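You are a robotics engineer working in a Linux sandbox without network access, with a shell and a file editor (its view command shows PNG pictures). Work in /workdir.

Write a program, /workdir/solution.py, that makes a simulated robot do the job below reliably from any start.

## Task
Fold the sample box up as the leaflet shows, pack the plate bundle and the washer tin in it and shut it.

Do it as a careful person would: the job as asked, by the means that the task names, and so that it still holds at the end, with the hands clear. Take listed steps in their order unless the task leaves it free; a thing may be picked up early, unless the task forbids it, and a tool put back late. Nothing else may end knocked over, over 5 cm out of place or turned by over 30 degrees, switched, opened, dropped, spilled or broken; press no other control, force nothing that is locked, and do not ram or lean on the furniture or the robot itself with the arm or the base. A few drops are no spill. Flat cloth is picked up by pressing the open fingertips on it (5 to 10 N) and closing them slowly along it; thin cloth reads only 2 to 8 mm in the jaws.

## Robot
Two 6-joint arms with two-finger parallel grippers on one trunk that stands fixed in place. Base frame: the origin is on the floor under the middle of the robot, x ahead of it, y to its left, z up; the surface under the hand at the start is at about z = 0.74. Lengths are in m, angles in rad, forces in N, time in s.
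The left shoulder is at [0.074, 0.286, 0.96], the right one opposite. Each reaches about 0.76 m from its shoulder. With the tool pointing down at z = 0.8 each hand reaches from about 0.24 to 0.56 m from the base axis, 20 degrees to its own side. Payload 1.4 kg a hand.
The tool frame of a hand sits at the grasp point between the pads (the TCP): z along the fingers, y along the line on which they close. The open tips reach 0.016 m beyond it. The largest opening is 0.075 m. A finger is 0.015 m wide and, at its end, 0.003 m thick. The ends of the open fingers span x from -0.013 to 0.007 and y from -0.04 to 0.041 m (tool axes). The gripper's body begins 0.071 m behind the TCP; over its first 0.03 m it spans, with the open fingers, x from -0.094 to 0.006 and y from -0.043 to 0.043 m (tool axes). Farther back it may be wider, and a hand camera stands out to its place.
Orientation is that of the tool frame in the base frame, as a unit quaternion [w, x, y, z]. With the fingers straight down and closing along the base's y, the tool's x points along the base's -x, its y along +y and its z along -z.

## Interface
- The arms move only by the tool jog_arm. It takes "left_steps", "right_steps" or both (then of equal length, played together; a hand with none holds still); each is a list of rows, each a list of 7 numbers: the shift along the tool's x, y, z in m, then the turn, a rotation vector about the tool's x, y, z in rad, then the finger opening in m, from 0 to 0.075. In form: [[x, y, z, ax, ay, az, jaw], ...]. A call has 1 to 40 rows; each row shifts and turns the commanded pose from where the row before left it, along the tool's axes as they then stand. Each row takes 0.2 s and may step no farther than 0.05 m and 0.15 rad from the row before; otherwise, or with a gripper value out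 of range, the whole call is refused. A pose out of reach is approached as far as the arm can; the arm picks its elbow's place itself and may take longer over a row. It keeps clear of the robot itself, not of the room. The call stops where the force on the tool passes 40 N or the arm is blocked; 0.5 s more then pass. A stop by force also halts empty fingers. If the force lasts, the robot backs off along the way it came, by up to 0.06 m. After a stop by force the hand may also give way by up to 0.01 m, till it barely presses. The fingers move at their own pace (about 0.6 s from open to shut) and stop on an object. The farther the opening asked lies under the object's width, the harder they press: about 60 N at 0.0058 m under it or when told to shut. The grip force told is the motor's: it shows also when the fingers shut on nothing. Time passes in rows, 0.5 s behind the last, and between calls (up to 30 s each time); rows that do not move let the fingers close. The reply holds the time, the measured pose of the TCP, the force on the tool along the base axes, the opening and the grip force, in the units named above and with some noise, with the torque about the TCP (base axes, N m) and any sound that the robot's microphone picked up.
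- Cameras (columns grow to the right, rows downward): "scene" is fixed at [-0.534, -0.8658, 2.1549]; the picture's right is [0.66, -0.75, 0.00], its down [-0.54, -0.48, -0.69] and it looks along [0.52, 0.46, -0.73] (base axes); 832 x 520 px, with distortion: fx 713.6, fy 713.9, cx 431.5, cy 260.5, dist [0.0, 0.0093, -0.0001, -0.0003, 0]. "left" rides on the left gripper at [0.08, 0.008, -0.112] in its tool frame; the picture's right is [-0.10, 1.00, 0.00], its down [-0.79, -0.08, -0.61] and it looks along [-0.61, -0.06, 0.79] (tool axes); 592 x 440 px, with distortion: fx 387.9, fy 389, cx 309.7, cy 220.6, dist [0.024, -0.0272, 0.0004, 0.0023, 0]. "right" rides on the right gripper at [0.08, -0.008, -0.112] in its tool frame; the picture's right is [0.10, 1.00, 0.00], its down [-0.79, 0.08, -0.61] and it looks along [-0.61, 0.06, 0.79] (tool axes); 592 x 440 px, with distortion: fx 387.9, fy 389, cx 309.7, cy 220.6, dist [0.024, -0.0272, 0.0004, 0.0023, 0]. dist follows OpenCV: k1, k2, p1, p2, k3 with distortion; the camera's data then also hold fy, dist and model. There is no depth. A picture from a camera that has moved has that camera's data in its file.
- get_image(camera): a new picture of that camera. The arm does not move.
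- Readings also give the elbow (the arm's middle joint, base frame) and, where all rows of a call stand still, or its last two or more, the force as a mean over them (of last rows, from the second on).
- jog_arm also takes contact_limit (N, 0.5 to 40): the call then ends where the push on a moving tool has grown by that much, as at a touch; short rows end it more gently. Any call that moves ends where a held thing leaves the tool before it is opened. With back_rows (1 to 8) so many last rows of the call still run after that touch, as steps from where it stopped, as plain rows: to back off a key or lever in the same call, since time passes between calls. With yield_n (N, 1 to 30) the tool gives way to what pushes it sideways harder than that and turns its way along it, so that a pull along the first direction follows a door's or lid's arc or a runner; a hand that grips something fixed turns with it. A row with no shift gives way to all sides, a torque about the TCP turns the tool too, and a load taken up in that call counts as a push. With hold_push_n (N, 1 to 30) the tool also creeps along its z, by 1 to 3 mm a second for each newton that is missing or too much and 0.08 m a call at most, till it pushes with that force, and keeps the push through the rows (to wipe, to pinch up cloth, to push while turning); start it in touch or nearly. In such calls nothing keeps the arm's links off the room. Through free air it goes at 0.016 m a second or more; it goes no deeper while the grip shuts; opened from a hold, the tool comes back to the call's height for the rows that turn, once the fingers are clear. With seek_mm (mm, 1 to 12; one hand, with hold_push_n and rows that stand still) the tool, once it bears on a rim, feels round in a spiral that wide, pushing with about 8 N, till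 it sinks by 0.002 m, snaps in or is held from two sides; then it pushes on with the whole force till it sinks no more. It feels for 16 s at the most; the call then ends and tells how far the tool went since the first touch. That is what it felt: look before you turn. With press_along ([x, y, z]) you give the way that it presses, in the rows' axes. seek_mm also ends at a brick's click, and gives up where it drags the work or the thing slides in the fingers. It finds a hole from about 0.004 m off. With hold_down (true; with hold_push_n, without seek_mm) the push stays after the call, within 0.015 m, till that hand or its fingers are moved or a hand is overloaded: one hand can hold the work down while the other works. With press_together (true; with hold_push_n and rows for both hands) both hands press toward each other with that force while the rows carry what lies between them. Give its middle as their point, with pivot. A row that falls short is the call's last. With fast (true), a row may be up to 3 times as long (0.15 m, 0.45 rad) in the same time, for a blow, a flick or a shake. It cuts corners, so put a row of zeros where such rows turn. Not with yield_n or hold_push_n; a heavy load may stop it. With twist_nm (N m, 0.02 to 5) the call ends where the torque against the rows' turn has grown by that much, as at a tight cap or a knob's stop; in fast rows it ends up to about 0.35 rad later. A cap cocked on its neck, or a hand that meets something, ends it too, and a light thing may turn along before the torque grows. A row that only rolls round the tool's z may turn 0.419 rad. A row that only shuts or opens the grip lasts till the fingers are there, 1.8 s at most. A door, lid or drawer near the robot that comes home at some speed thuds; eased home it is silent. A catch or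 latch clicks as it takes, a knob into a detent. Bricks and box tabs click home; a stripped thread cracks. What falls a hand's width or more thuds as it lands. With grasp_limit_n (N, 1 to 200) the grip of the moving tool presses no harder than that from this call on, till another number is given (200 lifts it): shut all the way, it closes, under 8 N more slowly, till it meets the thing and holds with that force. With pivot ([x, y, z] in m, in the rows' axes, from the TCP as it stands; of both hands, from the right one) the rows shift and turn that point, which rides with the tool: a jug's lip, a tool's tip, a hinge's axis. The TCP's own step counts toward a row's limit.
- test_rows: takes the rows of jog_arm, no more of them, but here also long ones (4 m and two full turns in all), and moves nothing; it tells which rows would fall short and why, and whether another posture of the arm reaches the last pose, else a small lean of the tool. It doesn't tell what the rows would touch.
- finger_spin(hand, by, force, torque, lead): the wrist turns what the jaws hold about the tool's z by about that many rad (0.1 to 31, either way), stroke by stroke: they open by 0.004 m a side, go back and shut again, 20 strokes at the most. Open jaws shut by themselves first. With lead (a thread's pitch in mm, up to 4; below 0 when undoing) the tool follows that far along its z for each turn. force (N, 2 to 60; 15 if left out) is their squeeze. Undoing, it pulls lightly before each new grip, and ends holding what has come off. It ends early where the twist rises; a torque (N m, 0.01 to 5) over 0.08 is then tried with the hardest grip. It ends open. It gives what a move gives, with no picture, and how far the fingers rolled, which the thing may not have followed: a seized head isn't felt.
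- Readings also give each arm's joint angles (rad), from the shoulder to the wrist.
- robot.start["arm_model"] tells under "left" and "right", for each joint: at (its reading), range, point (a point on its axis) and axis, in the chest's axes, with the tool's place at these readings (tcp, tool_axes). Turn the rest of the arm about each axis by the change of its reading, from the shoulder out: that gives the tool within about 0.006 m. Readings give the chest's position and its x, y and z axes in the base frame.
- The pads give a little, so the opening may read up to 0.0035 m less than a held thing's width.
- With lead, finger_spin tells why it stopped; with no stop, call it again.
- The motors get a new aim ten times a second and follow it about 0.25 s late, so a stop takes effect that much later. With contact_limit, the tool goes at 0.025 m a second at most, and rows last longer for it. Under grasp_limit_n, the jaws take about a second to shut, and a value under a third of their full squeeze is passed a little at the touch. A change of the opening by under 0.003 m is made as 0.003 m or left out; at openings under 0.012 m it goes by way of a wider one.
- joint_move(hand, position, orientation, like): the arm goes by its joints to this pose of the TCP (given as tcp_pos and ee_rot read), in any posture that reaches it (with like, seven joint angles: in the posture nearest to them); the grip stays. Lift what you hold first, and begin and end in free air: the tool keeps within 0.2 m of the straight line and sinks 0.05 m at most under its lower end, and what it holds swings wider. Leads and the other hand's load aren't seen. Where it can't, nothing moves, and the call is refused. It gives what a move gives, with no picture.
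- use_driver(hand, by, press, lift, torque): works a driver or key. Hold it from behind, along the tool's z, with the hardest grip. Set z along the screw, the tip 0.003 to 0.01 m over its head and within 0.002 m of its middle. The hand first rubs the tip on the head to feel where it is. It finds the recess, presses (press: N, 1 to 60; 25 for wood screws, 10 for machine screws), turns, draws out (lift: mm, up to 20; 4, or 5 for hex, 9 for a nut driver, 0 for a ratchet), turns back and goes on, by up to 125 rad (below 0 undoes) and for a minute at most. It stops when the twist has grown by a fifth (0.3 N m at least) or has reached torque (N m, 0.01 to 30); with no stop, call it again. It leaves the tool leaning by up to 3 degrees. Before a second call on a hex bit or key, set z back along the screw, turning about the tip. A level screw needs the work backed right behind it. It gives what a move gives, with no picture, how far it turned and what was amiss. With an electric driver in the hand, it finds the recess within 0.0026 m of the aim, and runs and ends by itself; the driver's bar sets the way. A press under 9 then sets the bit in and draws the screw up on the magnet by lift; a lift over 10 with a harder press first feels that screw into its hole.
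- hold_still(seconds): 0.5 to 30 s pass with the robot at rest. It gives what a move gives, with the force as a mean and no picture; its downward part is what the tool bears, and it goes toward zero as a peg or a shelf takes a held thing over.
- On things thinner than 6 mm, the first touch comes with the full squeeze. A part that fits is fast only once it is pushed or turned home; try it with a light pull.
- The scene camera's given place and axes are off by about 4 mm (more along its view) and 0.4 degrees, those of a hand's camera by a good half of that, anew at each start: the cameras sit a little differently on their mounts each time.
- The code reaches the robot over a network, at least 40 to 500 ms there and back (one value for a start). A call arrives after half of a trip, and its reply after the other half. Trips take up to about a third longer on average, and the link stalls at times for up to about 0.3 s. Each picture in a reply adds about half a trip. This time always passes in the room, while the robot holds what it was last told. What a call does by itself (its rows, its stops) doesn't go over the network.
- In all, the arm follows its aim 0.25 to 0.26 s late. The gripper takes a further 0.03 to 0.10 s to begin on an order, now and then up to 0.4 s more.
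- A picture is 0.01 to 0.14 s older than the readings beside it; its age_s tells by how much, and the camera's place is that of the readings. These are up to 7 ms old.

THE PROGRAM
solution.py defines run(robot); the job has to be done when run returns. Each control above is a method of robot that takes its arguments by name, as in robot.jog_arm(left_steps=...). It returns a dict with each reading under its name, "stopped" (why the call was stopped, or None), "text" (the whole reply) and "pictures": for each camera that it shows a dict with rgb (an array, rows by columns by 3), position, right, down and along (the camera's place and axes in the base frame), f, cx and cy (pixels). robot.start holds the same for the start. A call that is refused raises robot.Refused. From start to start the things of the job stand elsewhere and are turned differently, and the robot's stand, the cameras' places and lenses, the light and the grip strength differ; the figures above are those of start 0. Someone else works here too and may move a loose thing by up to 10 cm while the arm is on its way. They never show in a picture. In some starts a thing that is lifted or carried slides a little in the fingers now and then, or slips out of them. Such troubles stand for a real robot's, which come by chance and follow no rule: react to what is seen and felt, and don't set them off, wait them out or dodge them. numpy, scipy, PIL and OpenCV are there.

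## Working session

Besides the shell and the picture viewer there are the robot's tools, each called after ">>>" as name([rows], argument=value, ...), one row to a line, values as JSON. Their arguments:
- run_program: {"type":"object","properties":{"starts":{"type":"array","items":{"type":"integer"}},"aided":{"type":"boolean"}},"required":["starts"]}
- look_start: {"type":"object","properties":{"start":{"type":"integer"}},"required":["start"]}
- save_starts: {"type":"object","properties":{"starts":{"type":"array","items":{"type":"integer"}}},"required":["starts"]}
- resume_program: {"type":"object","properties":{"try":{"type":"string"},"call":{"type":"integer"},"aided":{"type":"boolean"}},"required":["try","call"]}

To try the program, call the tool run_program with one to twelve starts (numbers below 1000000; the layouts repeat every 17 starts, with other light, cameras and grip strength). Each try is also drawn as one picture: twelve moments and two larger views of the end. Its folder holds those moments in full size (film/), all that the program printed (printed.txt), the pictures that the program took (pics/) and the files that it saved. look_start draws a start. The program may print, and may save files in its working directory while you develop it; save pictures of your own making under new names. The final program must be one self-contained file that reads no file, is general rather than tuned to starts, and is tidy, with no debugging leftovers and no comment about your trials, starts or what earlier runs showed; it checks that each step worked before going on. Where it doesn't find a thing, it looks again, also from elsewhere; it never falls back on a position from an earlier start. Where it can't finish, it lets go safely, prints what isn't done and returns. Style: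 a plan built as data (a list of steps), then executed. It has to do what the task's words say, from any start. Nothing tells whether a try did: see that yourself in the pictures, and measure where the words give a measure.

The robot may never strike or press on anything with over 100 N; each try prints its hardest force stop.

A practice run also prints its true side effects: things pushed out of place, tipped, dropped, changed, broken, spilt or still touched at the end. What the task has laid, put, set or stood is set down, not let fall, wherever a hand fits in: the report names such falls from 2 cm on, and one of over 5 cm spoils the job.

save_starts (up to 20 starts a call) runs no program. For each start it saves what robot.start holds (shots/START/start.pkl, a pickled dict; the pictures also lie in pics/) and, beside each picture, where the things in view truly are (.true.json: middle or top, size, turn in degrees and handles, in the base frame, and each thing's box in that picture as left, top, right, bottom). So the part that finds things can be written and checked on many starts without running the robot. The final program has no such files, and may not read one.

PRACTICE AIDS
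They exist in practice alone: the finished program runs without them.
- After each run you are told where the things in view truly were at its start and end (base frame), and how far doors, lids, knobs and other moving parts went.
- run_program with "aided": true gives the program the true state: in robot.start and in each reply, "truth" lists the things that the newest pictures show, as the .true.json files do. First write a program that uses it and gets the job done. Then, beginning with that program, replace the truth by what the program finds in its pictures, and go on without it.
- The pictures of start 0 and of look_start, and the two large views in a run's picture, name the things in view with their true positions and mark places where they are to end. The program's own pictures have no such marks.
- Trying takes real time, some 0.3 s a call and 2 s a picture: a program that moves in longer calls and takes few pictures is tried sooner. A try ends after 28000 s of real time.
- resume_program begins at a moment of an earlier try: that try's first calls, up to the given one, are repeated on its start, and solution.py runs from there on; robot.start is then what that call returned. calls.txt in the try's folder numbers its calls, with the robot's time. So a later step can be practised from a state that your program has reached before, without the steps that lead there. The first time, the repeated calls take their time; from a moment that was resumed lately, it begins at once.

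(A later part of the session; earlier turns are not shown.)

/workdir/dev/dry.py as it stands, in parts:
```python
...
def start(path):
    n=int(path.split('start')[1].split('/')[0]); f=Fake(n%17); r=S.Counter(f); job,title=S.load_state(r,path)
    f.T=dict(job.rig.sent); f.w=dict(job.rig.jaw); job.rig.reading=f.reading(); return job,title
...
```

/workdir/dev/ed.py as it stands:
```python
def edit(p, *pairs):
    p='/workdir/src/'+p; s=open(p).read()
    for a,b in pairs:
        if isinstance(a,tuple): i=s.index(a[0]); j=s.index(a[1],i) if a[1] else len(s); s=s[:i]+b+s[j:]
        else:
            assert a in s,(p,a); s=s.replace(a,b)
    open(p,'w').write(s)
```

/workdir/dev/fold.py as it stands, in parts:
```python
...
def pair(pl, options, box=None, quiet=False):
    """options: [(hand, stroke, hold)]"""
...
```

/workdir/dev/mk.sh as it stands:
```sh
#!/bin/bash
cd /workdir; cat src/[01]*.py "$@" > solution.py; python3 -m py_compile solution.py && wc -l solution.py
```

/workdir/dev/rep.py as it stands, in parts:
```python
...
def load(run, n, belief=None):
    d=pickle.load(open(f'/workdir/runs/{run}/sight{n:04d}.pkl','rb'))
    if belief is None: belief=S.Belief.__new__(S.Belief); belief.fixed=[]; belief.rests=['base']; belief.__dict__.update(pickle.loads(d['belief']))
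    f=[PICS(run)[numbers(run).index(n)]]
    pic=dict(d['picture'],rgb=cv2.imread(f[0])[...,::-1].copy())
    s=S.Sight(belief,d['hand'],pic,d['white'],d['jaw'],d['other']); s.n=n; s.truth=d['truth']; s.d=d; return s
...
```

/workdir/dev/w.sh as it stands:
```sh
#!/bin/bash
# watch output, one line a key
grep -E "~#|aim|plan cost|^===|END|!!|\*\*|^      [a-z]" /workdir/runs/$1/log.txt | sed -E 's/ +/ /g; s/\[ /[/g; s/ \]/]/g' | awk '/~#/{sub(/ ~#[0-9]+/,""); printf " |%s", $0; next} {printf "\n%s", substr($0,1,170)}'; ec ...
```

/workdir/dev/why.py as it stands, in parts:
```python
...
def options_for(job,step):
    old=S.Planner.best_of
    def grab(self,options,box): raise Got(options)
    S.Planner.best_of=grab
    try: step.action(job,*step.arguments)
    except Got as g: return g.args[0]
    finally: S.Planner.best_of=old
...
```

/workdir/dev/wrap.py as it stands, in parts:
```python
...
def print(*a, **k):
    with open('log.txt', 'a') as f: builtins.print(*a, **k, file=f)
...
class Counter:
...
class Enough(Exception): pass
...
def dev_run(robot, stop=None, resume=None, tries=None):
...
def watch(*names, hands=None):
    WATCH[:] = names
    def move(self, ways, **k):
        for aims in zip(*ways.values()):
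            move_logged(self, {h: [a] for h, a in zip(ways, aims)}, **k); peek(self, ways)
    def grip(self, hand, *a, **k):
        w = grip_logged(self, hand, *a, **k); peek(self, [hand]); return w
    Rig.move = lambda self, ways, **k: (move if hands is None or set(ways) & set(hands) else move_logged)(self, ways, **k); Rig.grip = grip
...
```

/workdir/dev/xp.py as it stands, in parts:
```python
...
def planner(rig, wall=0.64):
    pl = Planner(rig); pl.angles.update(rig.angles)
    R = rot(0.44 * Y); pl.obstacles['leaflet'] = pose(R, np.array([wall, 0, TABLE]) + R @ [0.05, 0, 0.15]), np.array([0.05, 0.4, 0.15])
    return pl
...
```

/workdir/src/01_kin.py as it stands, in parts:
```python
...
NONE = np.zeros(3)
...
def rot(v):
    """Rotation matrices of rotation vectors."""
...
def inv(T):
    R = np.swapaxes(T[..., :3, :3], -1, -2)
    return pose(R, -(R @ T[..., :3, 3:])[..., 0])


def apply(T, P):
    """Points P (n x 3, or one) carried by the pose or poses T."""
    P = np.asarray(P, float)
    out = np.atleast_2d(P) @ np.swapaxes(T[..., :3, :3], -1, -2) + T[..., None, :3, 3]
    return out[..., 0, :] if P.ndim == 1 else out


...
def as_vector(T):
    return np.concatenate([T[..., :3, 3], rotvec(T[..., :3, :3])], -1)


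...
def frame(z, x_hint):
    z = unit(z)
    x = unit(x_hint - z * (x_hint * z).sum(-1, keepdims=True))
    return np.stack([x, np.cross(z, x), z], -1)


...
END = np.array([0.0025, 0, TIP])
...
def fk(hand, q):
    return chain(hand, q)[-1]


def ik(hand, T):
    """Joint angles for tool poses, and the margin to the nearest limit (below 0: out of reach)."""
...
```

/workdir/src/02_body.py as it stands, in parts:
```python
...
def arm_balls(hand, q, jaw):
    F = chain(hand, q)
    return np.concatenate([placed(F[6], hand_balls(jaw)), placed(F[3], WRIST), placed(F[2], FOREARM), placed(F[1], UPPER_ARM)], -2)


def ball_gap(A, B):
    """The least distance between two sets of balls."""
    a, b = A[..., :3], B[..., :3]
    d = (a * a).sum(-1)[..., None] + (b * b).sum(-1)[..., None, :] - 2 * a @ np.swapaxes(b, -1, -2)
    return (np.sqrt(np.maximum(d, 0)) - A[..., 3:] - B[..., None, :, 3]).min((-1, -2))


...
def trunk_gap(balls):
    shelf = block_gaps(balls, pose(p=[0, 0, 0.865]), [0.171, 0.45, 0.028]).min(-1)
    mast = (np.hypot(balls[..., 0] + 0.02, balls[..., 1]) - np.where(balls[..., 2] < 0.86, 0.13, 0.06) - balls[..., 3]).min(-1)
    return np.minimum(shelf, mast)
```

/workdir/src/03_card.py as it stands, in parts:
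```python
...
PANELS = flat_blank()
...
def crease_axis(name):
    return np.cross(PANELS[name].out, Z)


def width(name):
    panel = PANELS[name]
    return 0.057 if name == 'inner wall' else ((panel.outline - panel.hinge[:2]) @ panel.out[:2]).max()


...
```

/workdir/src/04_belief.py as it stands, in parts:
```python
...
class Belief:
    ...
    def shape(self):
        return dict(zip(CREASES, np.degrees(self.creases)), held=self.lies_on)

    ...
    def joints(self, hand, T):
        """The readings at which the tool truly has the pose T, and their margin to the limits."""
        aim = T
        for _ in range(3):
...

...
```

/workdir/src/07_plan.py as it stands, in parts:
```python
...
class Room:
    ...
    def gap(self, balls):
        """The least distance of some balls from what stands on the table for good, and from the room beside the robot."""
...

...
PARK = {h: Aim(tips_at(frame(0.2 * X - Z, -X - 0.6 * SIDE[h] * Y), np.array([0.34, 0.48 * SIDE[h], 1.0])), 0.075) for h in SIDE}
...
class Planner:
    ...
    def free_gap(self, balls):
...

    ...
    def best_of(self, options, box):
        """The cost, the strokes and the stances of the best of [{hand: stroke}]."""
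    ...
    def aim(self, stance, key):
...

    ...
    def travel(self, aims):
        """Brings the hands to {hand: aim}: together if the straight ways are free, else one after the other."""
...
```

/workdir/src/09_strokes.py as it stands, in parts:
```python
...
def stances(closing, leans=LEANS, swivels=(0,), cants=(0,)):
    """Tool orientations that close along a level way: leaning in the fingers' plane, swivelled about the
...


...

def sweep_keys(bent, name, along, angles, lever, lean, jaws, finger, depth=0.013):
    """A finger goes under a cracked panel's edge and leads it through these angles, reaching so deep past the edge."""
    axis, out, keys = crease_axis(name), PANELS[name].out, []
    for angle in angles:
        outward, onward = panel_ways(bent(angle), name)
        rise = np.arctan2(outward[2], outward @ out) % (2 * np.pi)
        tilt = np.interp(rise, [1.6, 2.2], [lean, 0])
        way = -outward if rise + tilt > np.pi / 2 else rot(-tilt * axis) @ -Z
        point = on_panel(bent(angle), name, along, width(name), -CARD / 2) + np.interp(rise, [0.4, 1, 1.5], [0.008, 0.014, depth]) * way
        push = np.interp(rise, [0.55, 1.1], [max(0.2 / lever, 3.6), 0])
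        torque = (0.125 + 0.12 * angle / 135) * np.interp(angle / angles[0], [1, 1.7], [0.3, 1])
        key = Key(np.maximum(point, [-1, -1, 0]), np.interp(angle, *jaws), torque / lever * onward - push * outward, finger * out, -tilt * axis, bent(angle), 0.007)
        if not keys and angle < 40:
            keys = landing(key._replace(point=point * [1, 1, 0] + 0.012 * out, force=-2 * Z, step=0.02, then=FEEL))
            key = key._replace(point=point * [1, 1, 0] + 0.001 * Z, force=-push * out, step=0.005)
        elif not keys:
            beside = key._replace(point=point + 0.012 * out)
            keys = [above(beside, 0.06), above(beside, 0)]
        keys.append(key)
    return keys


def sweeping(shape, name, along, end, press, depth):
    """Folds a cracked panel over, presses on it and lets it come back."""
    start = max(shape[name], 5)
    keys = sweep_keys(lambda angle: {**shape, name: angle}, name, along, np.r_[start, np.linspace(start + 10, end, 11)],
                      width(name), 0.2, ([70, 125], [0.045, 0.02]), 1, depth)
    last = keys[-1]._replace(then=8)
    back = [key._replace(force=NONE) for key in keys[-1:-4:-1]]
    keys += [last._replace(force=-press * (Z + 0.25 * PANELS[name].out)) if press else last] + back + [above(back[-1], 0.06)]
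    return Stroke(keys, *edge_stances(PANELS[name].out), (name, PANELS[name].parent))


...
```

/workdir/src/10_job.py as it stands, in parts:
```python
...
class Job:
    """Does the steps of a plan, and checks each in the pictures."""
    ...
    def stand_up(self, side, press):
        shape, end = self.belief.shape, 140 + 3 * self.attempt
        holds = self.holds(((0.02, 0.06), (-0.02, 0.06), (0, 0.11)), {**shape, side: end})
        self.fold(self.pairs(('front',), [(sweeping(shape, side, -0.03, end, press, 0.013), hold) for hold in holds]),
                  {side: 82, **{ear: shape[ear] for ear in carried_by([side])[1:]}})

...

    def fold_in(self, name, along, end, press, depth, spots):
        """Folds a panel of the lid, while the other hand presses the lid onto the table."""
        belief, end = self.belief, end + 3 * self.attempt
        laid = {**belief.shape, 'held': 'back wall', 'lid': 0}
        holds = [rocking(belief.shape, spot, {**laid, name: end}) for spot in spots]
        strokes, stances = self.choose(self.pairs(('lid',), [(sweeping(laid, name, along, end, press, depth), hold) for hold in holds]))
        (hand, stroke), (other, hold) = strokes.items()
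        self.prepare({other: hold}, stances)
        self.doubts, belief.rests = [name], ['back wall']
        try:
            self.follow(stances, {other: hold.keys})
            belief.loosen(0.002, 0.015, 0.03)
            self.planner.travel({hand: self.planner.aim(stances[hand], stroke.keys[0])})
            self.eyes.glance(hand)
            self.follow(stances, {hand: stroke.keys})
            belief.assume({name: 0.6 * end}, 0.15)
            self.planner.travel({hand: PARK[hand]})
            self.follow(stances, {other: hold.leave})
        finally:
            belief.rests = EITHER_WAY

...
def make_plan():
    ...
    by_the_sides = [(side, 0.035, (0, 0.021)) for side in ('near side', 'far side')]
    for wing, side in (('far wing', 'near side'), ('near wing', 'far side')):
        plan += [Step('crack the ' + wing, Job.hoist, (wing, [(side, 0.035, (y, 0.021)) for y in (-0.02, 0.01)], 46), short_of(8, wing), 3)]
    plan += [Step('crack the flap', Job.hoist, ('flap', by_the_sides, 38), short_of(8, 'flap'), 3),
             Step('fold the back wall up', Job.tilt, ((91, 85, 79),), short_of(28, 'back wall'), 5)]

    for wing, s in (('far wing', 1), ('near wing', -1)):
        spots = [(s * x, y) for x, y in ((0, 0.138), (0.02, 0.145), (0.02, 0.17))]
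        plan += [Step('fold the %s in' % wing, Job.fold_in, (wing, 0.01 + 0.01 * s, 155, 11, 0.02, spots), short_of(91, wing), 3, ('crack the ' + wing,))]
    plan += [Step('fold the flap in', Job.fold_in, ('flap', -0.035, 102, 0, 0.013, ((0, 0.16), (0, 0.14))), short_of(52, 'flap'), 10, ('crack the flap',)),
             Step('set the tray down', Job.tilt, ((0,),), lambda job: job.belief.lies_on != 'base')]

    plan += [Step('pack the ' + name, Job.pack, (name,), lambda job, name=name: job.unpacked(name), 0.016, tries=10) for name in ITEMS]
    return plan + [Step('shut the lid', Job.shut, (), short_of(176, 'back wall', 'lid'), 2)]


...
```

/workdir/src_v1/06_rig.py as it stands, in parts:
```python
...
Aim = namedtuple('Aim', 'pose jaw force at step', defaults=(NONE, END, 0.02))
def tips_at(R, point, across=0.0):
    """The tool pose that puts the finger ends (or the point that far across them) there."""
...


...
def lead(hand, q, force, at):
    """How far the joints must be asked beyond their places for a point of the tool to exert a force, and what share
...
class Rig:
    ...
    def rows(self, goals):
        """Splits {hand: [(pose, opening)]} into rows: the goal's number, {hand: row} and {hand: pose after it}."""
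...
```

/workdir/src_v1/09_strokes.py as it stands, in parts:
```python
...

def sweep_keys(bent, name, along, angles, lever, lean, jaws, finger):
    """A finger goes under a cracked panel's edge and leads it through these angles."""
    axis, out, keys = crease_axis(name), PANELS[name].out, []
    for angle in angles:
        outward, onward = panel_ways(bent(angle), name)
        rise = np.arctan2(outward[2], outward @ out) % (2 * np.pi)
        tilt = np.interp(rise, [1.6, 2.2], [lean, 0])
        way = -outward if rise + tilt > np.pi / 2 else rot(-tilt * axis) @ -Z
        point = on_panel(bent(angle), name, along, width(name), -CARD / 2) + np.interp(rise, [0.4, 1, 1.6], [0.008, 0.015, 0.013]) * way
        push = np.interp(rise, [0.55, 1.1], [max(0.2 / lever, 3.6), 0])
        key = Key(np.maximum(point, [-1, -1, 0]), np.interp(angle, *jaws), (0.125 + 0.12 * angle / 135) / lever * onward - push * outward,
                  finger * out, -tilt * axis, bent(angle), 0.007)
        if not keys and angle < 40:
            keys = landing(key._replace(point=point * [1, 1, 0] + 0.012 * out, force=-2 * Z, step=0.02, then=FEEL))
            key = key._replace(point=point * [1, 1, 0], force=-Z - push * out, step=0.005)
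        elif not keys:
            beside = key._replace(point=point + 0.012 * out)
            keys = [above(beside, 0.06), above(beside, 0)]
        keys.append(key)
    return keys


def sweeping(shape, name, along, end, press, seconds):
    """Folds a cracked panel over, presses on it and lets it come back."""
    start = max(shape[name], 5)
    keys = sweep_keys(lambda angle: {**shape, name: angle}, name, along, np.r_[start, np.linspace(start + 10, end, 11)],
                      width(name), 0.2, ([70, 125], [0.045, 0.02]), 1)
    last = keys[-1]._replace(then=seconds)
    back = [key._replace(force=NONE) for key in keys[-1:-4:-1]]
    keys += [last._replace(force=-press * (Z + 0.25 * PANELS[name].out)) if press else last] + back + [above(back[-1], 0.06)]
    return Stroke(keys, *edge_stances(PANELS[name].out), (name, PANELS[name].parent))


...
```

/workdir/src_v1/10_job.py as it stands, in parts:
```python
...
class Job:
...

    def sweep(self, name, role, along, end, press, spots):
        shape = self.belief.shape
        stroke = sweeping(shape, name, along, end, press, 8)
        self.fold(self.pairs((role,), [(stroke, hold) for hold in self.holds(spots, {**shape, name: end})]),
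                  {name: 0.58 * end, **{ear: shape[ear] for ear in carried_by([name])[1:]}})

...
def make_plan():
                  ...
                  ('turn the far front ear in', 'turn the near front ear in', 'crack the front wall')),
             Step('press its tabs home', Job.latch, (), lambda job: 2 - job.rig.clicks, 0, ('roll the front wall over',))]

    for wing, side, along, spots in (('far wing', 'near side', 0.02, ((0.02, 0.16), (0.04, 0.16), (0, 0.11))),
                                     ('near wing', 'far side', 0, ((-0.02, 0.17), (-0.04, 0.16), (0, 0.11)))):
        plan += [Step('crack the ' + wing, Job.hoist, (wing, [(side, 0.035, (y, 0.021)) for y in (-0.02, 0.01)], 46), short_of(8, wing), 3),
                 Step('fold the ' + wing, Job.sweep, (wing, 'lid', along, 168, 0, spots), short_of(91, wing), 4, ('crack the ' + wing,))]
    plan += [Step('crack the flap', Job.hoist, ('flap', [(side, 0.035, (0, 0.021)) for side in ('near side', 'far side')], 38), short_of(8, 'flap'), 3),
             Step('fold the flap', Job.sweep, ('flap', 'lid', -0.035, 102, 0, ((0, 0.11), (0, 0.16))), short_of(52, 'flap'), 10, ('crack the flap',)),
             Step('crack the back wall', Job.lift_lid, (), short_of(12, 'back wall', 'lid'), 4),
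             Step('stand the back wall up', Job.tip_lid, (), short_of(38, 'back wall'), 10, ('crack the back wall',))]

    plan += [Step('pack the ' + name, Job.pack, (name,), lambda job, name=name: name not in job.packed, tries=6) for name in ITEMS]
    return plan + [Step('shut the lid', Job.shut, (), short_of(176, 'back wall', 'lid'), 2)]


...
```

```bash
cd /workdir/dev && cat > t6.py <<'E'
from why import *
np.set_printoptions(precision=2,suppress=True,linewidth=200)
job,title=start('/workdir/runs/089_start2/state0266.pkl'); st=[s for s in S.make_plan() if s.title==title][0]
box=job.belief.box(); c,strokes,stances=job.planner.best_of(options_for(job,st),box); h='right'; B=box[:3,:3]
obs=[(7,2.3,2.3,.4),(12,4,2.7,-1.8),(20,6.9,3.1,-4.4),(27,11.9,2.9,-6.1),(33,18.9,2.8,-6.1),(35,28.6,3.3,-7.4),(32,39.8,3.1,-9.4),(30,47.5,3.1,-10.4),(28,54.3,3.3,-9.9)]
for k,o in zip(strokes[h].keys[4:],obs):
    a=job.planner.aim(stances[h],k); q=job.belief.joints(h,a.pose)[0]
    C=np.array([B.T@(S.apply(S.fk(h,q+S.lead(h,q,B@f*0.1,a.at)[0]),a.at)-S.apply(S.fk(h,q),a.at))*1e4 for f in np.eye(3)]).T
    F=k.force-np.linalg.solve(C,o[1:]); t=np.radians(o[0]); tq=(-F[0]*np.sin(t)+F[2]*np.cos(t))*0.047
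    print('plan %.0f is %d'%(k.shape['near wing'],o[0]),'ff',k.force,'F',F,'torque %.3f'%tq,'dir %.0f'%np.degrees(np.arctan2(F[2],-F[0])))
print(C)
E
python3 t6.py; grep -n "STIFFNESS =\|FLEX =\|DEAD_BAND =" ../src/*
```

```text
plan 8 is 7 ff [-4.23 -0.   -0.  ] F [-5.62 -2.55 -4.14] torque -0.161 dir -36
plan 18 is 12 ff [-4.95 -0.    1.51] F [-5.72 -1.21  0.13] torque 0.062 dir 1
plan 32 is 20 ff [-5.25 -0.    0.55] F [-5.56  0.05  1.7 ] torque 0.165 dir 17
plan 46 is 27 ff [-4.13 -0.    0.78] F [-4.94  0.24  2.06] torque 0.192 dir 23
plan 59 is 33 ff [-3.49 -0.    1.49] F [-6.13 -1.36 -0.6 ] torque 0.133 dir -6
plan 73 is 35 ff [-3.84 -0.    1.18] F [-8.5  -2.8  -3.78] torque 0.084 dir -24
plan 87 is 32 ff [-4.26 -0.    0.25] F [-11.13  -3.89  -7.31] torque -0.014 dir -33
plan 100 is 30 ff [-4.45 -0.   -0.81] F [-11.83  -3.59  -8.14] torque -0.053 dir -35
plan 114 is 28 ff [-4.37  0.   -1.94] F [-11.79  -2.99  -8.42] torque -0.089 dir -36
[[ 9.73  0.6  -3.05]
 [ 0.6   4.72 -2.36]
 [-3.03 -2.35  3.03]]
../src/01_kin.py:96:STIFFNESS = np.array([80., 80., 80., 10., 10., 10.])
../src/01_kin.py:97:FLEX = np.array([0.0008, 0.0008, 0.0008, 0.011, 0.011, 0.011])
../src/01_kin.py:98:DEAD_BAND = np.array([0.002, 0.007, 0.005, 0.005, 0.004, 0.003])
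```

```bash
cd /workdir/dev && python3 - <<'E'
from ed import edit
edit('09_strokes.py',
('''def sweep_keys(bent, name, along, angles, lever, lean, jaws, finger, depth=0.013):
    """A finger goes under a cracked panel's edge and leads it through these angles, reaching so deep past the edge."""
    axis, out, keys = crease_axis(name), PANELS[name].out, []
''','''def sweep_keys(bent, name, along, angles, lever, lean, jaws, finger):
    """A finger catches a cracked panel's edge and leads it through these angles. A wing is too narrow to get far under,
    so it is carried up briskly on the finger's end, which goes deeper only once it stands."""
    axis, out, keys = crease_axis(name), PANELS[name].out, []
    depths, first_torque = (([0.9, 1.6], [0.008, 0.02]), 0.21) if 'wing' in name else (([0.4, 1], [0.008, 0.0135]), 0.125)
'''),
("np.interp(rise, [0.4, 1, 1.5], [0.008, 0.014, depth]) * way","np.interp(rise, *depths) * way"),
("torque = (0.125 + 0.12 * angle / 135) * np.interp","torque = np.interp(angle, [0, 160], [first_torque, 0.267]) * np.interp"),
("def sweeping(shape, name, along, end, press, depth):","def sweeping(shape, name, along, end, press):"),
("[0.045, 0.02]), 1, depth)","[0.045, 0.02]), 1)"))
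edit('10_job.py',
("end, press, 0.013), hold)","end, press), hold)"),
("along, end, press, depth, spots)","along, end, press, spots)"),
("along, end, press, depth), hold)","along, end, press), hold)"),
("155, 11, 0.02, spots","155, 11, spots"),
("102, 0, 0.013, (","102, 0, ("))
E
cd ..; grep -h "wing in attempt" runs/089_start2/log.txt runs/089_start16/log.txt runs/088_start3/log.txt runs/086_start14/log.txt; cat > dev/x.py <<'E'
import glob
STATES = ['089_start2/state0266.pkl']
def run(robot):
    watch('near wing', hands=['right'])
    dev_run(robot, resume='/workdir/runs/089_start2/state0266.pkl', stop='fold the flap in', tries=1)
E
dev/mk.sh dev/wrap.py dev/x.py
```

```text
=== #246 694s fold the far wing in attempt 0
=== #266 756s fold the near wing in attempt 0
=== #283 826s fold the near wing in attempt 1
=== #300 902s fold the near wing in attempt 2
=== #317 974s fold the near wing in attempt 2
=== #334 1041s fold the near wing in attempt 2
=== #302 816s fold the far wing in attempt 0
=== #316 871s fold the near wing in attempt 0
=== #333 932s fold the near wing in attempt 1
=== #243 654s fold the far wing in attempt 0
=== #261 718s fold the near wing in attempt 0
=== #301 844s fold the near wing in attempt 1
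=== #250 672s fold the far wing in attempt 0
=== #264 725s fold the near wing in attempt 0
=== #281 786s fold the near wing in attempt 1
=== #298 850s fold the near wing in attempt 2
=== #312 908s fold the near wing in attempt 2
=== #340 968s fold the near wing in attempt 2
2386 solution.py
```

>>> resume_program(try="089_start2", call=266, aided=true)

```text
start 2: the program ran to its end; ended at 843 s after 67 calls; force stops 0; side effects: none; picture: runs/092_start2/film.png
truly, at the start (base frame, m): sample box middle [0.455, 0.213, 0.741], turned -158.0 degrees; plate bundle middle [0.398, -0.156, 0.748], turned -54.0 degrees; sample box inside top [0.456, 0.211, 0.743], turned -158.0 degrees; washer tin middle [0.525, -0.202, 0.748], turned -101.0 degrees; sample box right side middle [0.349, 0.171, 0.741], turned to -0.0 degrees (shut 90.0, open 0.0); sample box right front ear middle [0.31, 0.271, 0.741], turned to -0.0 degrees (shut 90.0, open 0.0); sample box front wall middle [0.415, 0.315, 0.741], turned to -0.0 degrees (shut 90.0, open 0.0); sample box wall top middle [0.404, 0.343, 0.741], turned to -0.0 degrees (shut 90.0, open 0.0); sample box right back ear middle [0.389, 0.071, 0.741], turned to 0.0 degrees (shut 90.0, open 0.0); sample box inner wall middle [0.392, 0.372, 0.741], turned to -0.0 degrees (shut 90.0, open 0.0); sample box back wall middle [0.495, 0.111, 0.741], turned to -0.0 degrees (shut 90.0, open 0.0); sample box left side middle [0.561, 0.255, 0.741], turned to -0.0 degrees (shut 90.0, open 0.0); sample box left front ear middle [0.522, 0.355, 0.741], turned to -0.0 degrees (shut 90.0, open 0.0); sample box right lid wing middle [0.439, -0.026, 0.741], turned to 0.0 degrees (shut 90.0, open 0.0); sample box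 left back ear middle [0.601, 0.155, 0.741], turned to 0.0 degrees (shut 90.0, open 0.0); sample box lid middle [0.534, 0.015, 0.741], turned to 0.0 degrees (shut 90.0, open 0.0)
truly, at the end (base frame, m): sample box middle [0.415, 0.089, 0.785], turned -177.0 degrees; plate bundle middle [0.4, -0.348, 0.748], turned -54.0 degrees; sample box inside top [0.415, 0.087, 0.785], turned -177.0 degrees; washer tin middle [0.571, -0.26, 0.748], turned -101.0 degrees; folded work shirt middle [0.49, 0.646, 0.769], turned -89.0 degrees; folded work shirt middle [0.507, 0.651, 0.749], turned -91.0 degrees; sample box front wall middle [0.412, 0.143, 0.852], turned to 89.5 degrees (shut 90.0, open 0.0); sample box right front ear middle [0.355, 0.138, 0.85], turned to 89.6 degrees (shut 90.0, open 0.0); sample box inner wall middle [0.413, 0.137, 0.848], turned to 89.4 degrees (shut 90.0, open 0.0); sample box wall top middle [0.413, 0.126, 0.873], turned to 89.8 degrees (shut 90.0, open 0.0); sample box lid flap middle [0.429, -0.21, 0.745], turned to 8.1 degrees (shut 90.0, open 0.0); sample box left front ear middle [0.47, 0.143, 0.85], turned to 89.6 degrees (shut 90.0, open 0.0); sample box right lid wing middle [0.347, -0.118, 0.762], turned to 103.1 degrees (shut 90.0, open 0.0)
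truly, parts that move: sample box right side turns from 90 (shut) to 0 (open) degrees: -0 at the start, -0 to 89.7 on the way, 89.7 at the end; sample box right front ear turns from 90 (shut) to 0 (open) degrees: -0 at the start, -0 to 89.6 on the way, 89.6 at the end; sample box front wall turns from 90 (shut) to 0 (open) degrees: -0 at the start, -0 to 89.5 on the way, 89.5 at the end; sample box wall top turns from 90 (shut) to 0 (open) degrees: -0 at the start, -0 to 89.9 on the way, 89.8 at the end; sample box right back ear turns from 90 (shut) to 0 (open) degrees: 0 at the start, 0 to 88.7 on the way, 88.6 at the end; sample box inner wall turns from 90 (shut) to 0 (open) degrees: -0 at the start, -0 to 89.4 on the way, 89.4 at the end; sample box back wall turns from 90 (shut) to 0 (open) degrees: -0 at the start, -0 to 32.5 on the way, 32.4 at the end; sample box left side turns from 90 (shut) to 0 (open) degrees: -0 at the start, -0 to 89.2 on the way, 89.2 at the end
END None
```

```bash
cd /workdir && dev/w.sh 092_start2 | cut -c1-110
```

```text
=== #266 0s fold the near wing in attempt 0
 plan cost 2.4 option 1 of 3 {'r': ([-0.06, -0.64, -0.76], [0.08, 0.76, -0.64]), 'l': ([-0.2, 0.0, -0.98], [0.
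 #269 l aim [-20. 145. 3.4] miss [1.9 -0.9 -0.6] F [-1.8 1.2 22.1] w35.0
 #272 r aim [139.6 213. 71.3] miss [1.7 1.2 -1.8] F [1. 0.3 0.1] w44.5 | nw 7 tilt 32
 #274 r aim [139.6 213. 11.3] miss [0.9 0.4 -2.1] F [0.4 1.1 2.] w44.5 | nw 7 tilt 32
 #276 r aim [139.6 213. 1.3] miss [3.5 1. 2.9] F [2.8 5.8 11.8] w44.5 | nw 7 tilt 32
 #278 r aim [139.6 213. 1.3] miss [3.2 0.8 3.1] F [2.9 4.5 13.4] w44.5 | nw 7 tilt 32
 #280 r aim [127.6 213. 5.4] miss [2.1 3.8 1.] F [6. -0.5 1.8] w45.0 | nw 8 tilt 32
 #282 r aim [126. 213. 11.5] miss [4.4 4.4 -2.6] F [6.9 2.3 1.2] w45.2 | nw 12 tilt 32
 #284 r aim [121.5 213. 21.8] miss [6.3 4.5 -4.4] F [6.4 0.4 -2.9] w45.2 | nw 22 tilt 32
 #286 r aim [114.8 213. 30.8] miss [8.3 4.3 -4.1] F [5.9 0.5 -1.5] w45.0 | nw 35 tilt 32
 #288 r aim [105.6 213. 35.7] miss [14. 4. -4.8] F [6.3 1.7 0.5] w45.0 | nw 42 tilt 32
 #290 r aim [94.6 213. 36.6] miss [23.9 4.5 -5.] F [8.2 2.2 2.6] w45.2 | nw 44 tilt 32
 #292 r aim [85.4 213. 34.6] miss [1.5 1.4 1.9] F [4.3 -0.6 -1.4] w37.7 | nw 88 tilt 33
 #294 r aim [78.8 213. 33.] miss [-8.8 1.5 1.9] F [4.7 -0.3 -0.5] w32.0 | nw 115 tilt 32
 #296 r aim [72.5 213. 31.5] miss [-9.5 0.9 1.4] F [6.1 -1. 1.7] w25.3 | nw 127 tilt 32
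 #298 r aim [66.7 213. 28.4] miss [-10.9 1.1 0.7] F [3.2 -0.7 1.9] w20.5 | nw 139 tilt 33
 #300 r aim [61.8 213. 24.1] miss [-10. 1.3 0.2] F [2.8 -1.2 3.4] w20.5 | nw 148 tilt 33
 #302 r aim [58.1 213. 18.8] miss [-8.3 2.1 -1.3] F [2.3 -1. 1.9] w20.5 | nw 159 tilt 33
 #304 r aim [58.1 213. 18.8] miss [-8.8 7.1 -9.] F [-0.4 -1.7 4.] w20.3 | nw 172 tilt 33
 #307 r aim [58.1 213. 18.8] miss [-5.1 1.8 -2.2] F [0.4 1.3 1.7] w20.3 | nw 160 tilt 33
 #309 r aim [61.8 213. 24.1] miss [0.9 0.2 -1.4] F [-0.2 -0.9 0.6] w20.3 | nw 138 tilt 32
 #311 r aim [66.7 213. 28.4] miss [2.2 0.4 -1.8] F [-0. -0.2 0.2] w20.3 | nw 124 tilt 32
 ** #313 right hand out of reach, approached as far as the arm can: row 2 (row 2: the arm would meet the other
 #318 l aim [-16.5 143.7 33.9] miss [-1.6 -0.1 1.5] F [-2. 0.9 -0.4] w35.0
 #319 l aim [-12.7 143.7 63.7] miss [-1. -0.3 -0.5] F [-2.5 1.5 0.4] w35.0
 #320 l aim [-8.8 143.7 93.4] miss [-0.1 0.1 -2.4] F [0.3 -0.5 -0.6] w35.0
 #321 r aim [59.4 227.9 76.4] miss [1. -0.5 0.2] F [1. 0.2 -0.4] w20.3 | nw 103 tilt 32
 #323 r aim [60.7 241.4 103.1] miss [-0.1 -0.6 1.1] F [0.1 -0.8 -0.5] w20.3 | nw 103 tilt 32
 #325 r aim [62. 254.9 129.9] miss [0.2 0.9 -0.3] F [0.1 -0.2 -0.9] w20.3 | nw 103 tilt 32
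 #327 r aim [63.3 268.3 156.7] miss [1. 0.4 0.2] F [2. 0.1 -1.] w20.3 | nw 103 tilt 32
 bw 33(32) flap 9(8) nw 106(103) nbe 88(89) fw 102(103) fbe 87(87~)
END None 843s
```

```bash
cd /workdir/dev && python3 - <<'E'
from ed import edit
edit('09_strokes.py',
("""    depths, first_torque = (([0.9, 1.6], [0.008, 0.02]), 0.21) if 'wing' in name else (([0.4, 1], [0.008, 0.0135]), 0.125)
""","""    caught = np.clip(lever * np.sin(np.radians(angles[0])) - 0.002, 0.004, 0.018)
    depths, first_torque = (([1.15, 1.9], [caught, 0.02]), 0.21) if 'wing' in name else (([0.4, 1], [0.008, 0.0135]), 0.125)
"""))
E
cd ..; dev/mk.sh dev/wrap.py dev/x.py
```

```text
2387 solution.py
```

>>> resume_program(try="089_start2", call=266, aided=true)

```text
start 2: the program ran to its end; ended at 840 s after 53 calls; force stops 0; side effects: none; picture: runs/093_start2/film.png
truly, at the start (base frame, m): sample box middle [0.455, 0.213, 0.741], turned -158.0 degrees; plate bundle middle [0.398, -0.156, 0.748], turned -54.0 degrees; sample box inside top [0.456, 0.211, 0.743], turned -158.0 degrees; washer tin middle [0.525, -0.202, 0.748], turned -101.0 degrees; sample box right side middle [0.349, 0.171, 0.741], turned to -0.0 degrees (shut 90.0, open 0.0); sample box right front ear middle [0.31, 0.271, 0.741], turned to -0.0 degrees (shut 90.0, open 0.0); sample box front wall middle [0.415, 0.315, 0.741], turned to -0.0 degrees (shut 90.0, open 0.0); sample box wall top middle [0.404, 0.343, 0.741], turned to -0.0 degrees (shut 90.0, open 0.0); sample box right back ear middle [0.389, 0.071, 0.741], turned to 0.0 degrees (shut 90.0, open 0.0); sample box inner wall middle [0.392, 0.372, 0.741], turned to -0.0 degrees (shut 90.0, open 0.0); sample box back wall middle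 [0.495, 0.111, 0.741], turned to -0.0 degrees (shut 90.0, open 0.0); sample box left side middle [0.561, 0.255, 0.741], turned to -0.0 degrees (shut 90.0, open 0.0); sample box left front ear middle [0.522, 0.355, 0.741], turned to -0.0 degrees (shut 90.0, open 0.0); sample box right lid wing middle [0.439, -0.026, 0.741], turned to 0.0 degrees (shut 90.0, open 0.0); sample box left back ear middle [0.601, 0.155, 0.741], turned to 0.0 degrees (shut 90.0, open 0.0); sample box lid middle [0.534, 0.015, 0.741], turned to 0.0 degrees (shut 90.0, open 0.0)
truly, at the end (base frame, m): sample box middle [0.415, 0.089, 0.785], turned -177.0 degrees; plate bundle middle [0.4, -0.348, 0.748], turned -54.0 degrees; sample box inside top [0.415, 0.087, 0.785], turned -177.0 degrees; washer tin middle [0.571, -0.26, 0.748], turned -101.0 degrees; folded work shirt middle [0.49, 0.646, 0.769], turned -89.0 degrees; folded work shirt middle [0.507, 0.651, 0.749], turned -91.0 degrees; sample box front wall middle [0.412, 0.143, 0.852], turned to 89.5 degrees (shut 90.0, open 0.0); sample box right front ear middle [0.355, 0.138, 0.85], turned to 89.6 degrees (shut 90.0, open 0.0); sample box inner wall middle [0.413, 0.137, 0.849], turned to 89.4 degrees (shut 90.0, open 0.0); sample box wall top middle [0.413, 0.126, 0.874], turned to 89.8 degrees (shut 90.0, open 0.0); sample box lid flap middle [0.429, -0.21, 0.745], turned to 8.0 degrees (shut 90.0, open 0.0); sample box left front ear middle [0.47, 0.143, 0.851], turned to 89.6 degrees (shut 90.0, open 0.0)
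truly, parts that move: sample box right side turns from 90 (shut) to 0 (open) degrees: -0 at the start, -0 to 89.7 on the way, 89.7 at the end; sample box right front ear turns from 90 (shut) to 0 (open) degrees: -0 at the start, -0 to 89.6 on the way, 89.6 at the end; sample box front wall turns from 90 (shut) to 0 (open) degrees: -0 at the start, -0 to 89.5 on the way, 89.5 at the end; sample box wall top turns from 90 (shut) to 0 (open) degrees: -0 at the start, -0 to 89.9 on the way, 89.8 at the end; sample box right back ear turns from 90 (shut) to 0 (open) degrees: 0 at the start, 0 to 88.7 on the way, 88.6 at the end; sample box inner wall turns from 90 (shut) to 0 (open) degrees: -0 at the start, -0 to 89.4 on the way, 89.4 at the end; sample box back wall turns from 90 (shut) to 0 (open) degrees: -0 at the start, -0 to 32.5 on the way, 32.5 at the end; sample box left side turns from 90 (shut) to 0 (open) degrees: -0 at the start, -0 to 89.2 on the way, 89.2 at the end
END fold the near wing in
```

```bash
cd /workdir && dev/w.sh 093_start2 | cut -c1-110 | sed -n '8,23p'
```

```text
 #278 r aim [140.3 213. 1.3] miss [2.1 0.5 3.] F [1.7 3.3 9.8] w44.5 | nw 7 tilt 33
 #280 r aim [128.3 213. 5.3] miss [1.7 2.4 2.3] F [6.6 -0.7 0.8] w45.0 | nw 8 tilt 33
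 #282 r aim [126.6 213. 14.5] miss [2.8 2.9 -1.5] F [6.3 1.7 0.4] w45.2 | nw 16 tilt 33
 #284 r aim [122.2 213. 24.8] miss [3.3 3.3 -1.9] F [5.9 0.7 -1.4] w45.2 | nw 29 tilt 33
 #286 r aim [115.4 213. 33.8] miss [3.8 2.5 -2.1] F [4.9 0.8 -1.6] w45.0 | nw 42 tilt 33
 #288 r aim [106.7 213. 41.] miss [-11.5 -4.1 8.] F [2.1 -0.3 -1.4] w45.0 | nw 47 tilt 33
 #290 r aim [96. 213. 43.4] miss [-47.5 -4.8 24.1] F [1. 0.2 0.8] w44.5 | nw 36 tilt 33
 #292 r aim [85.8 213. 40.8] miss [-47.4 -2.4 20.8] F [0.2 -0.1 1.] w37.7 | nw 36 tilt 33
 ** #294 right hand out of reach, approached as far as the arm can: row 2 (row 2: the arm would meet the other
 #299 l aim [-18.4 144.1 33.9] miss [-1.5 0.2 -0.9] F [-0.2 1.6 0.6] w35.0
 #300 l aim [-14.4 144. 63.6] miss [-1.1 -1.2 -2.3] F [1.1 -0.2 -0.2] w35.0
 #301 l aim [-10.5 144. 93.3] miss [-0.1 -2.1 -2.2] F [2.4 -2.6 -0.5] w35.0
 #302 r aim [28. 227.8 87.7] miss [0.9 -0.9 -0.7] F [-1.1 0.4 -1.2] w30.7 | nw 36 tilt 32
 #304 r aim [35.1 241.6 113.4] miss [1.2 0.5 0.5] F [-0.9 -0.6 -1.5] w30.7 | nw 36 tilt 32
 #306 r aim [42.2 255.4 139.] miss [0.8 -0.1 0.1] F [-0.5 -0.1 -0.7] w30.7 | nw 36 tilt 32
 #308 r aim [49.3 269.2 164.7] miss [0.9 -0.4 0.6] F [-0.1 -0.6 0.3] w30.7 | nw 36 tilt 32
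```

```bash
cd /workdir/dev && python3 - <<'E'
from ed import edit
edit('09_strokes.py',
('''    """A finger catches a cracked panel's edge and leads it through these angles. A wing is too narrow to get far under,
    so it is carried up briskly on the finger's end, which goes deeper only once it stands."""
''','''    """A finger catches a cracked panel's edge and leads it through these angles. The edge of a narrow wing would jam
    if it had to slide along the finger early on."""
'''),
("""0.002, 0.004, 0.018)
    depths, first_torque = (([1.15, 1.9], [caught, 0.02]), 0.21)""","""0.002, 0.006, 0.018)
    depths, first_torque = (([1.1, 1.7], [caught, 0.02]), 0.19)"""),
(('''    """Folds a cracked panel over, presses on it and lets it come back."""''','''    last = keys[-1]._replace(then=8)'''),
'''    """Folds a cracked panel over, presses on it and lets it come back. A wing is first bent a little further, to get a
    better hold under it."""
    def sweep(start, end, count):
        return sweep_keys(lambda angle: {**shape, name: angle}, name, along, np.r_[start, np.linspace(start + 10, end, count)],
                          width(name), 0.2, ([70, 125], [0.045, 0.02]), 1)

    keys = sweep(max(shape[name], 5), end, 11)
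    if 'wing' in name and shape[name] < 16:
        first, again = sweep(max(shape[name], 5), 54, 4), sweep(20, end, 11)
        keys = first + [first[-3]._replace(force=NONE), again[1]._replace(step=0.007), again[2]] + again[4:]
'''))
E
sed -n '/^def sweeping/,/^def tucking/p' ../src/09_strokes.py; cat > t7.py <<'E'
from why import *
np.set_printoptions(precision=2,suppress=True,linewidth=200)
nf=len(S.FINGER); names=['f+%d'%i for i in range(nf)]+['f-%d'%i for i in range(nf)]+['palm%d'%i for i in range(len(S.PALM))]+['wrist%d'%i for i in range(3)]+['fore%d'%i for i in range(len(S.FOREARM))]+['up%d'%i for i in range(5)]
def near(A,B):
    d=np.linalg.norm(A[:,None,:3]-B[None,:,:3],axis=-1)-A[:,None,3]-B[None,:,3]
    out=[];seen=set()
    for k in np.argsort(d,None)[:200]:
        i,j=np.unravel_index(k,d.shape); t=(names[i].rstrip('0123456789'),names[j].rstrip('0123456789'))
        if t not in seen: seen.add(t); out.append('%s/%s %.0f'%(names[i],names[j],d[i,j]*1000))
    return out[:4]
if __name__=='__main__':
  job,title=start('/workdir/runs/089_start2/state0266.pkl'); st=[s for s in S.make_plan() if s.title==title][0]
  box=job.belief.box(); c,strokes,stances=job.planner.best_of(options_for(job,st),box); print(c,{h:R[:,2] for h,R in stances.items()})
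  def body(h,k):
    a=job.planner.aim(stances[h],k); q=job.belief.joints(h,a.pose)[0]; return S.arm_balls(h,q+S.lead(h,q,a.force,a.at)[0],a.jaw)
  L=body('left',strokes['left'].keys[-1])
  for k in strokes['right'].keys[-12:]: print(k.shape['near wing'].round(),near(body('right',k),L))
E
cd ..; dev/mk.sh dev/wrap.py dev/x.py; cd dev; python3 t7.py
```

```text
def sweeping(shape, name, along, end, press):
    """Folds a cracked panel over, presses on it and lets it come back. A wing is first bent a little further, to get a
    better hold under it."""
    def sweep(start, end, count):
        return sweep_keys(lambda angle: {**shape, name: angle}, name, along, np.r_[start, np.linspace(start + 10, end, count)],
                          width(name), 0.2, ([70, 125], [0.045, 0.02]), 1)

    keys = sweep(max(shape[name], 5), end, 11)
    if 'wing' in name and shape[name] < 16:
        first, again = sweep(max(shape[name], 5), 54, 4), sweep(20, end, 11)
        keys = first + [first[-3]._replace(force=NONE), again[1]._replace(step=0.007), again[2]] + again[4:]
    last = keys[-1]._replace(then=8)
    back = [key._replace(force=NONE) for key in keys[-1:-4:-1]]
    keys += [last._replace(force=-press * (Z + 0.25 * PANELS[name].out)) if press else last] + back + [above(back[-1], 0.06)]
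    return Stroke(keys, *edge_stances(PANELS[name].out), (name, PANELS[name].parent))


def tucking(shape, ear, span, end=150):
2393 solution.py
2.4212062159462295 {'right': array([-0.06, -0.64, -0.76]), 'left': array([-0.2 ,  0.  , -0.98])}
80.0 ['f-11/wrist1 25', 'f-19/fore8 25', 'palm10/fore8 37', 'f-14/palm0 39']
92.0 ['f-19/fore8 26', 'f-12/wrist1 28', 'palm10/fore8 36', 'f-18/palm0 38']
105.0 ['f-19/fore8 24', 'f-19/wrist0 24', 'palm10/wrist0 30', 'palm10/fore8 31']
118.0 ['f-19/wrist0 19', 'palm10/wrist0 21', 'f-19/palm0 24', 'f-19/fore8 26']
130.0 ['palm10/wrist0 16', 'f-19/wrist0 18', 'f-19/palm0 20', 'f-19/fore8 30']
142.0 ['palm10/wrist0 18', 'f-19/palm0 21', 'f-19/wrist0 23', 'palm10/palm0 32']
155.0 ['palm10/wrist0 22', 'f-19/palm0 23', 'f-19/wrist1 24', 'palm10/palm0 31']
155.0 ['palm10/wrist1 28', 'f-19/wrist1 33', 'f-19/palm1 36', 'palm10/palm0 39']
155.0 ['f-19/palm0 20', 'palm10/wrist0 21', 'palm10/palm0 29', 'f-19/wrist1 29']
142.0 ['f-19/palm0 22', 'palm10/wrist0 22', 'f-19/wrist0 30', 'palm10/palm0 31']
130.0 ['f-19/palm0 25', 'palm10/wrist0 25', 'f-19/wrist0 33', 'palm10/palm0 34']
130.0 ['f-19/fore8 24', 'palm10/fore8 33', 'f-18/wrist0 39', 'palm10/wrist0 43']
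```

```bash
cd /workdir && cat > dev/x.py <<'E'
def run(robot):
    job = Job(Counter(robot)); rig = job.rig; rng = np.random.default_rng(1); out = []
    def rand_pose(p):
        return tips_at(frame(-Z, rot(rng.uniform(-3.1, 3.1) * Z) @ X) @ rot(rng.uniform(-0.7, 0.7) * Y) @ rot(rng.uniform(-0.4, 0.4) * X), np.array(p))
    job.planner.travel(PARK)
    for rep in range(6):
        while True:
            T = rand_pose([0.38, rng.uniform(-0.02, 0.1), 0.87]); q, m = ik('left', T)
            if m > 0.3 and job.planner.free_gap(arm_balls('left', q, 0.05)) > 0.03: break
        jawl, jawr = rng.choice([0.02, 0.05]), rng.choice([0.0, 0.02, 0.06])
        try: job.planner.travel({'left': Aim(T, jawl)}); rig.grip('right', jawr)
        except Failure as e: print(e); continue
        ql = ik('left', rig.sent['left'])[0]; L = arm_balls('left', ql, jawl); n = 0
        while n < 25:
            G = rand_pose(apply(T, END) + rng.uniform([-0.1, -0.12, -0.03], [0.1, 0.05, 0.1])); q, m = ik('right', G)
            if m < 0.2: continue
            qs = np.linspace(rig.q['right'], q, 600); B = arm_balls('right', qs, jawr); gap = ball_gap(B, L)
            if gap.min() > -0.005 or trunk_gap(B).min() < 0.02 or ik('right', fk('right', qs))[1].min() < 0.1: continue
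            a, b = (gap < 0.05).argmax(), (gap < -0.005).argmax()
            pick_ = np.r_[np.linspace(0, a, 8)[1:-1], np.linspace(a, b, 34)].astype(int); P = fk('right', qs[pick_]); at = rig.sent['right']; rows = []
            for p in P: rows.append(as_vector(inv(at) @ p).tolist() + [float(jawr)]); at = p
            try: t = robot.test_rows(right_steps=rows)['text']
            except robot.Refused as e: print(e); n += 1; continue
            n += 1; out.append(dict(ql=ql, jawl=jawl, jawr=jawr, qs=qs[pick_], text=t))
    pickle.dump(out, open('probe.pkl', 'wb')); print(out[0]['text'])
E
dev/mk.sh dev/wrap.py dev/x.py
```

```text
2413 solution.py
```

>>> resume_program(try="088_start14", call=2)

```text
start 14: the program crashed; ended at 2 s after 0 calls; force stops 0; side effects: none; picture: runs/094_start14/film.png
truly, at the start (base frame, m): sample box middle [0.487, 0.222, 0.741], turned 161.0 degrees; plate bundle middle [0.425, -0.236, 0.748], turned 11.0 degrees; sample box inside top [0.487, 0.221, 0.743], turned 161.0 degrees; washer tin middle [0.516, -0.222, 0.748], turned -92.0 degrees; sample box lid flap middle [0.388, -0.074, 0.741], turned to 0.0 degrees (shut 90.0, open 0.0); folded work shirt middle [0.49, 0.596, 0.769], turned -89.0 degrees; folded work shirt middle [0.507, 0.601, 0.749], turned -91.0 degrees; sample box right front ear middle [0.414, 0.361, 0.741], turned to -0.0 degrees (shut 90.0, open 0.0); sample box lid middle [0.419, 0.02, 0.741], turned to 0.0 degrees (shut 90.0, open 0.0); sample box left lid wing middle [0.516, -0.016, 0.741], turned to 0.0 degrees (shut 90.0, open 0.0); sample box right lid wing middle [0.32, 0.05, 0.741], turned to 0.0 degrees (shut 90.0, open 0.0); sample box inner wall middle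 [0.542, 0.384, 0.741], turned to -0.0 degrees (shut 90.0, open 0.0); sample box wall top middle [0.532, 0.355, 0.741], turned to -0.0 degrees (shut 90.0, open 0.0); sample box right side middle [0.379, 0.259, 0.741], turned to -0.0 degrees (shut 90.0, open 0.0); sample box front wall middle [0.522, 0.326, 0.741], turned to -0.0 degrees (shut 90.0, open 0.0); sample box back wall middle [0.453, 0.119, 0.741], turned to -0.0 degrees (shut 90.0, open 0.0)
truly, at the end (base frame, m): sample box middle [0.487, 0.222, 0.741], turned 161.0 degrees; plate bundle middle [0.425, -0.236, 0.748], turned 11.0 degrees; sample box inside top [0.487, 0.221, 0.743], turned 161.0 degrees; washer tin middle [0.516, -0.222, 0.748], turned -92.0 degrees; sample box lid flap middle [0.388, -0.074, 0.741], turned to 0.0 degrees (shut 90.0, open 0.0); folded work shirt middle [0.49, 0.596, 0.769], turned -89.0 degrees; folded work shirt middle [0.507, 0.601, 0.749], turned -91.0 degrees; sample box right front ear middle [0.414, 0.361, 0.741], turned to -0.0 degrees (shut 90.0, open 0.0); sample box lid middle [0.419, 0.02, 0.741], turned to 0.0 degrees (shut 90.0, open 0.0); sample box left lid wing middle [0.516, -0.016, 0.741], turned to 0.0 degrees (shut 90.0, open 0.0); sample box right lid wing middle [0.32, 0.05, 0.741], turned to 0.0 degrees (shut 90.0, open 0.0); sample box inner wall middle [0.542, 0.384, 0.741], turned to -0.0 degrees (shut 90.0, open 0.0); sample box wall top middle [0.532, 0.355, 0.741], turned to -0.0 degrees (shut 90.0, open 0.0); sample box right side middle [0.379, 0.259, 0.741], turned to -0.0 degrees (shut 90.0, open 0.0); sample box front wall middle [0.522, 0.326, 0.741], turned to -0.0 degrees (shut 90.0, open 0.0); sample box back wall middle [0.453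, 0.119, 0.741], turned to -0.0 degrees (shut 90.0, open 0.0)
truly, parts that move: sample box lid flap turns from 90 (shut) to 0 (open) degrees: 0 at the start, 0 to 0 on the way, 0 at the end; sample box right front ear turns from 90 (shut) to 0 (open) degrees: -0 at the start, -0 to -0 on the way, -0 at the end; sample box lid turns from 90 (shut) to 0 (open) degrees: 0 at the start, 0 to 0 on the way, 0 at the end; sample box left lid wing turns from 90 (shut) to 0 (open) degrees: 0 at the start, 0 to 0 on the way, 0 at the end; sample box right lid wing turns from 90 (shut) to 0 (open) degrees: 0 at the start, 0 to 0 on the way, 0 at the end; sample box inner wall turns from 90 (shut) to 0 (open) degrees: -0 at the start, -0 to -0 on the way, -0 at the end; sample box wall top turns from 90 (shut) to 0 (open) degrees: -0 at the start, -0 to -0 on the way, -0 at the end; sample box right side turns from 90 (shut) to 0 (open) degrees: -0 at the start, -0 to -0 on the way, -0 at the end
Traceback (most recent call last):
  File "solution.py", line 2390, in run
    job = Job(Counter(robot)); rig = job.rig; rng = np.random.default_rng(1); out = []
  File "solution.py", line 1772, in __init__
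    self.belief, self.room = Belief(robot.start), Room()
                             ~~~~~~^^^^^^^^^^^^^
  File "solution.py", line 352, in __init__
    self.mount = {h: inv(read_pose(start, h)) @ camera_pose(start['pictures'][h]) for h in SIDE}
                                                            ~~~~~~~~~~~~~~~~~^^^
KeyError: 'left'
```

```bash
cd /workdir/dev && cut -c1-300 ../runs/094_start14/log.txt | tail -4; cat > t8.py <<'E'
from t7 import *
import pickle,re,collections
D=pickle.load(open('/workdir/runs/094_start14/probe.pkl','rb')); G=collections.defaultdict(list)
for d in D:
    m=re.search(r'\(row (\d+): the arm would meet the other arm',d['text'])
    if not m: G['none/other'].append(0); continue
    i=int(m.group(1))-1; L=S.arm_balls('left',d['ql'],d['jawl']); R=S.arm_balls('right',d['qs'][i],d['jawr'])
    n=near(R,L)[0]; pair,g=n.split(); G[' '.join(sorted(p.rstrip('0123456789+-') for p in pair.split('/')))].append('%s:%s'%(pair,g))
for k,v in G.items(): print(k,len(v),' '.join(sorted(map(str,v),key=lambda s:-int(s.split(':')[-1]))[:14]))
E
python3 t8.py
```

```text
cut: ../runs/094_start14/log.txt: No such file or directory
Traceback (most recent call last):
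  File "/workdir/dev/t8.py", line 3, in <module>
    D=pickle.load(open('/workdir/runs/094_start14/probe.pkl','rb')); G=collections.defaultdict(list)
                  ~~~~^^^^^^^^^^^^^^^^^^^^^^^^^^^^^^^^^^^^^^^^^^^^
FileNotFoundError: [Errno 2] No such file or directory: '/workdir/runs/094_start14/probe.pkl'
```

```bash
cd /workdir && ls runs/088_start14/state* | head -3; sed -i "s|job = Job(Counter(robot));|job, _ = load_state(Counter(robot), '/workdir/runs/088_start14/state0024.pkl');|" dev/x.py; dev/mk.sh dev/wrap.py dev/x.py; sed -i 's/094_start14/095_start14/' dev/t8.py
```

```text
runs/088_start14/state0002.pkl
runs/088_start14/state0026.pkl
runs/088_start14/state0039.pkl
2413 solution.py
```

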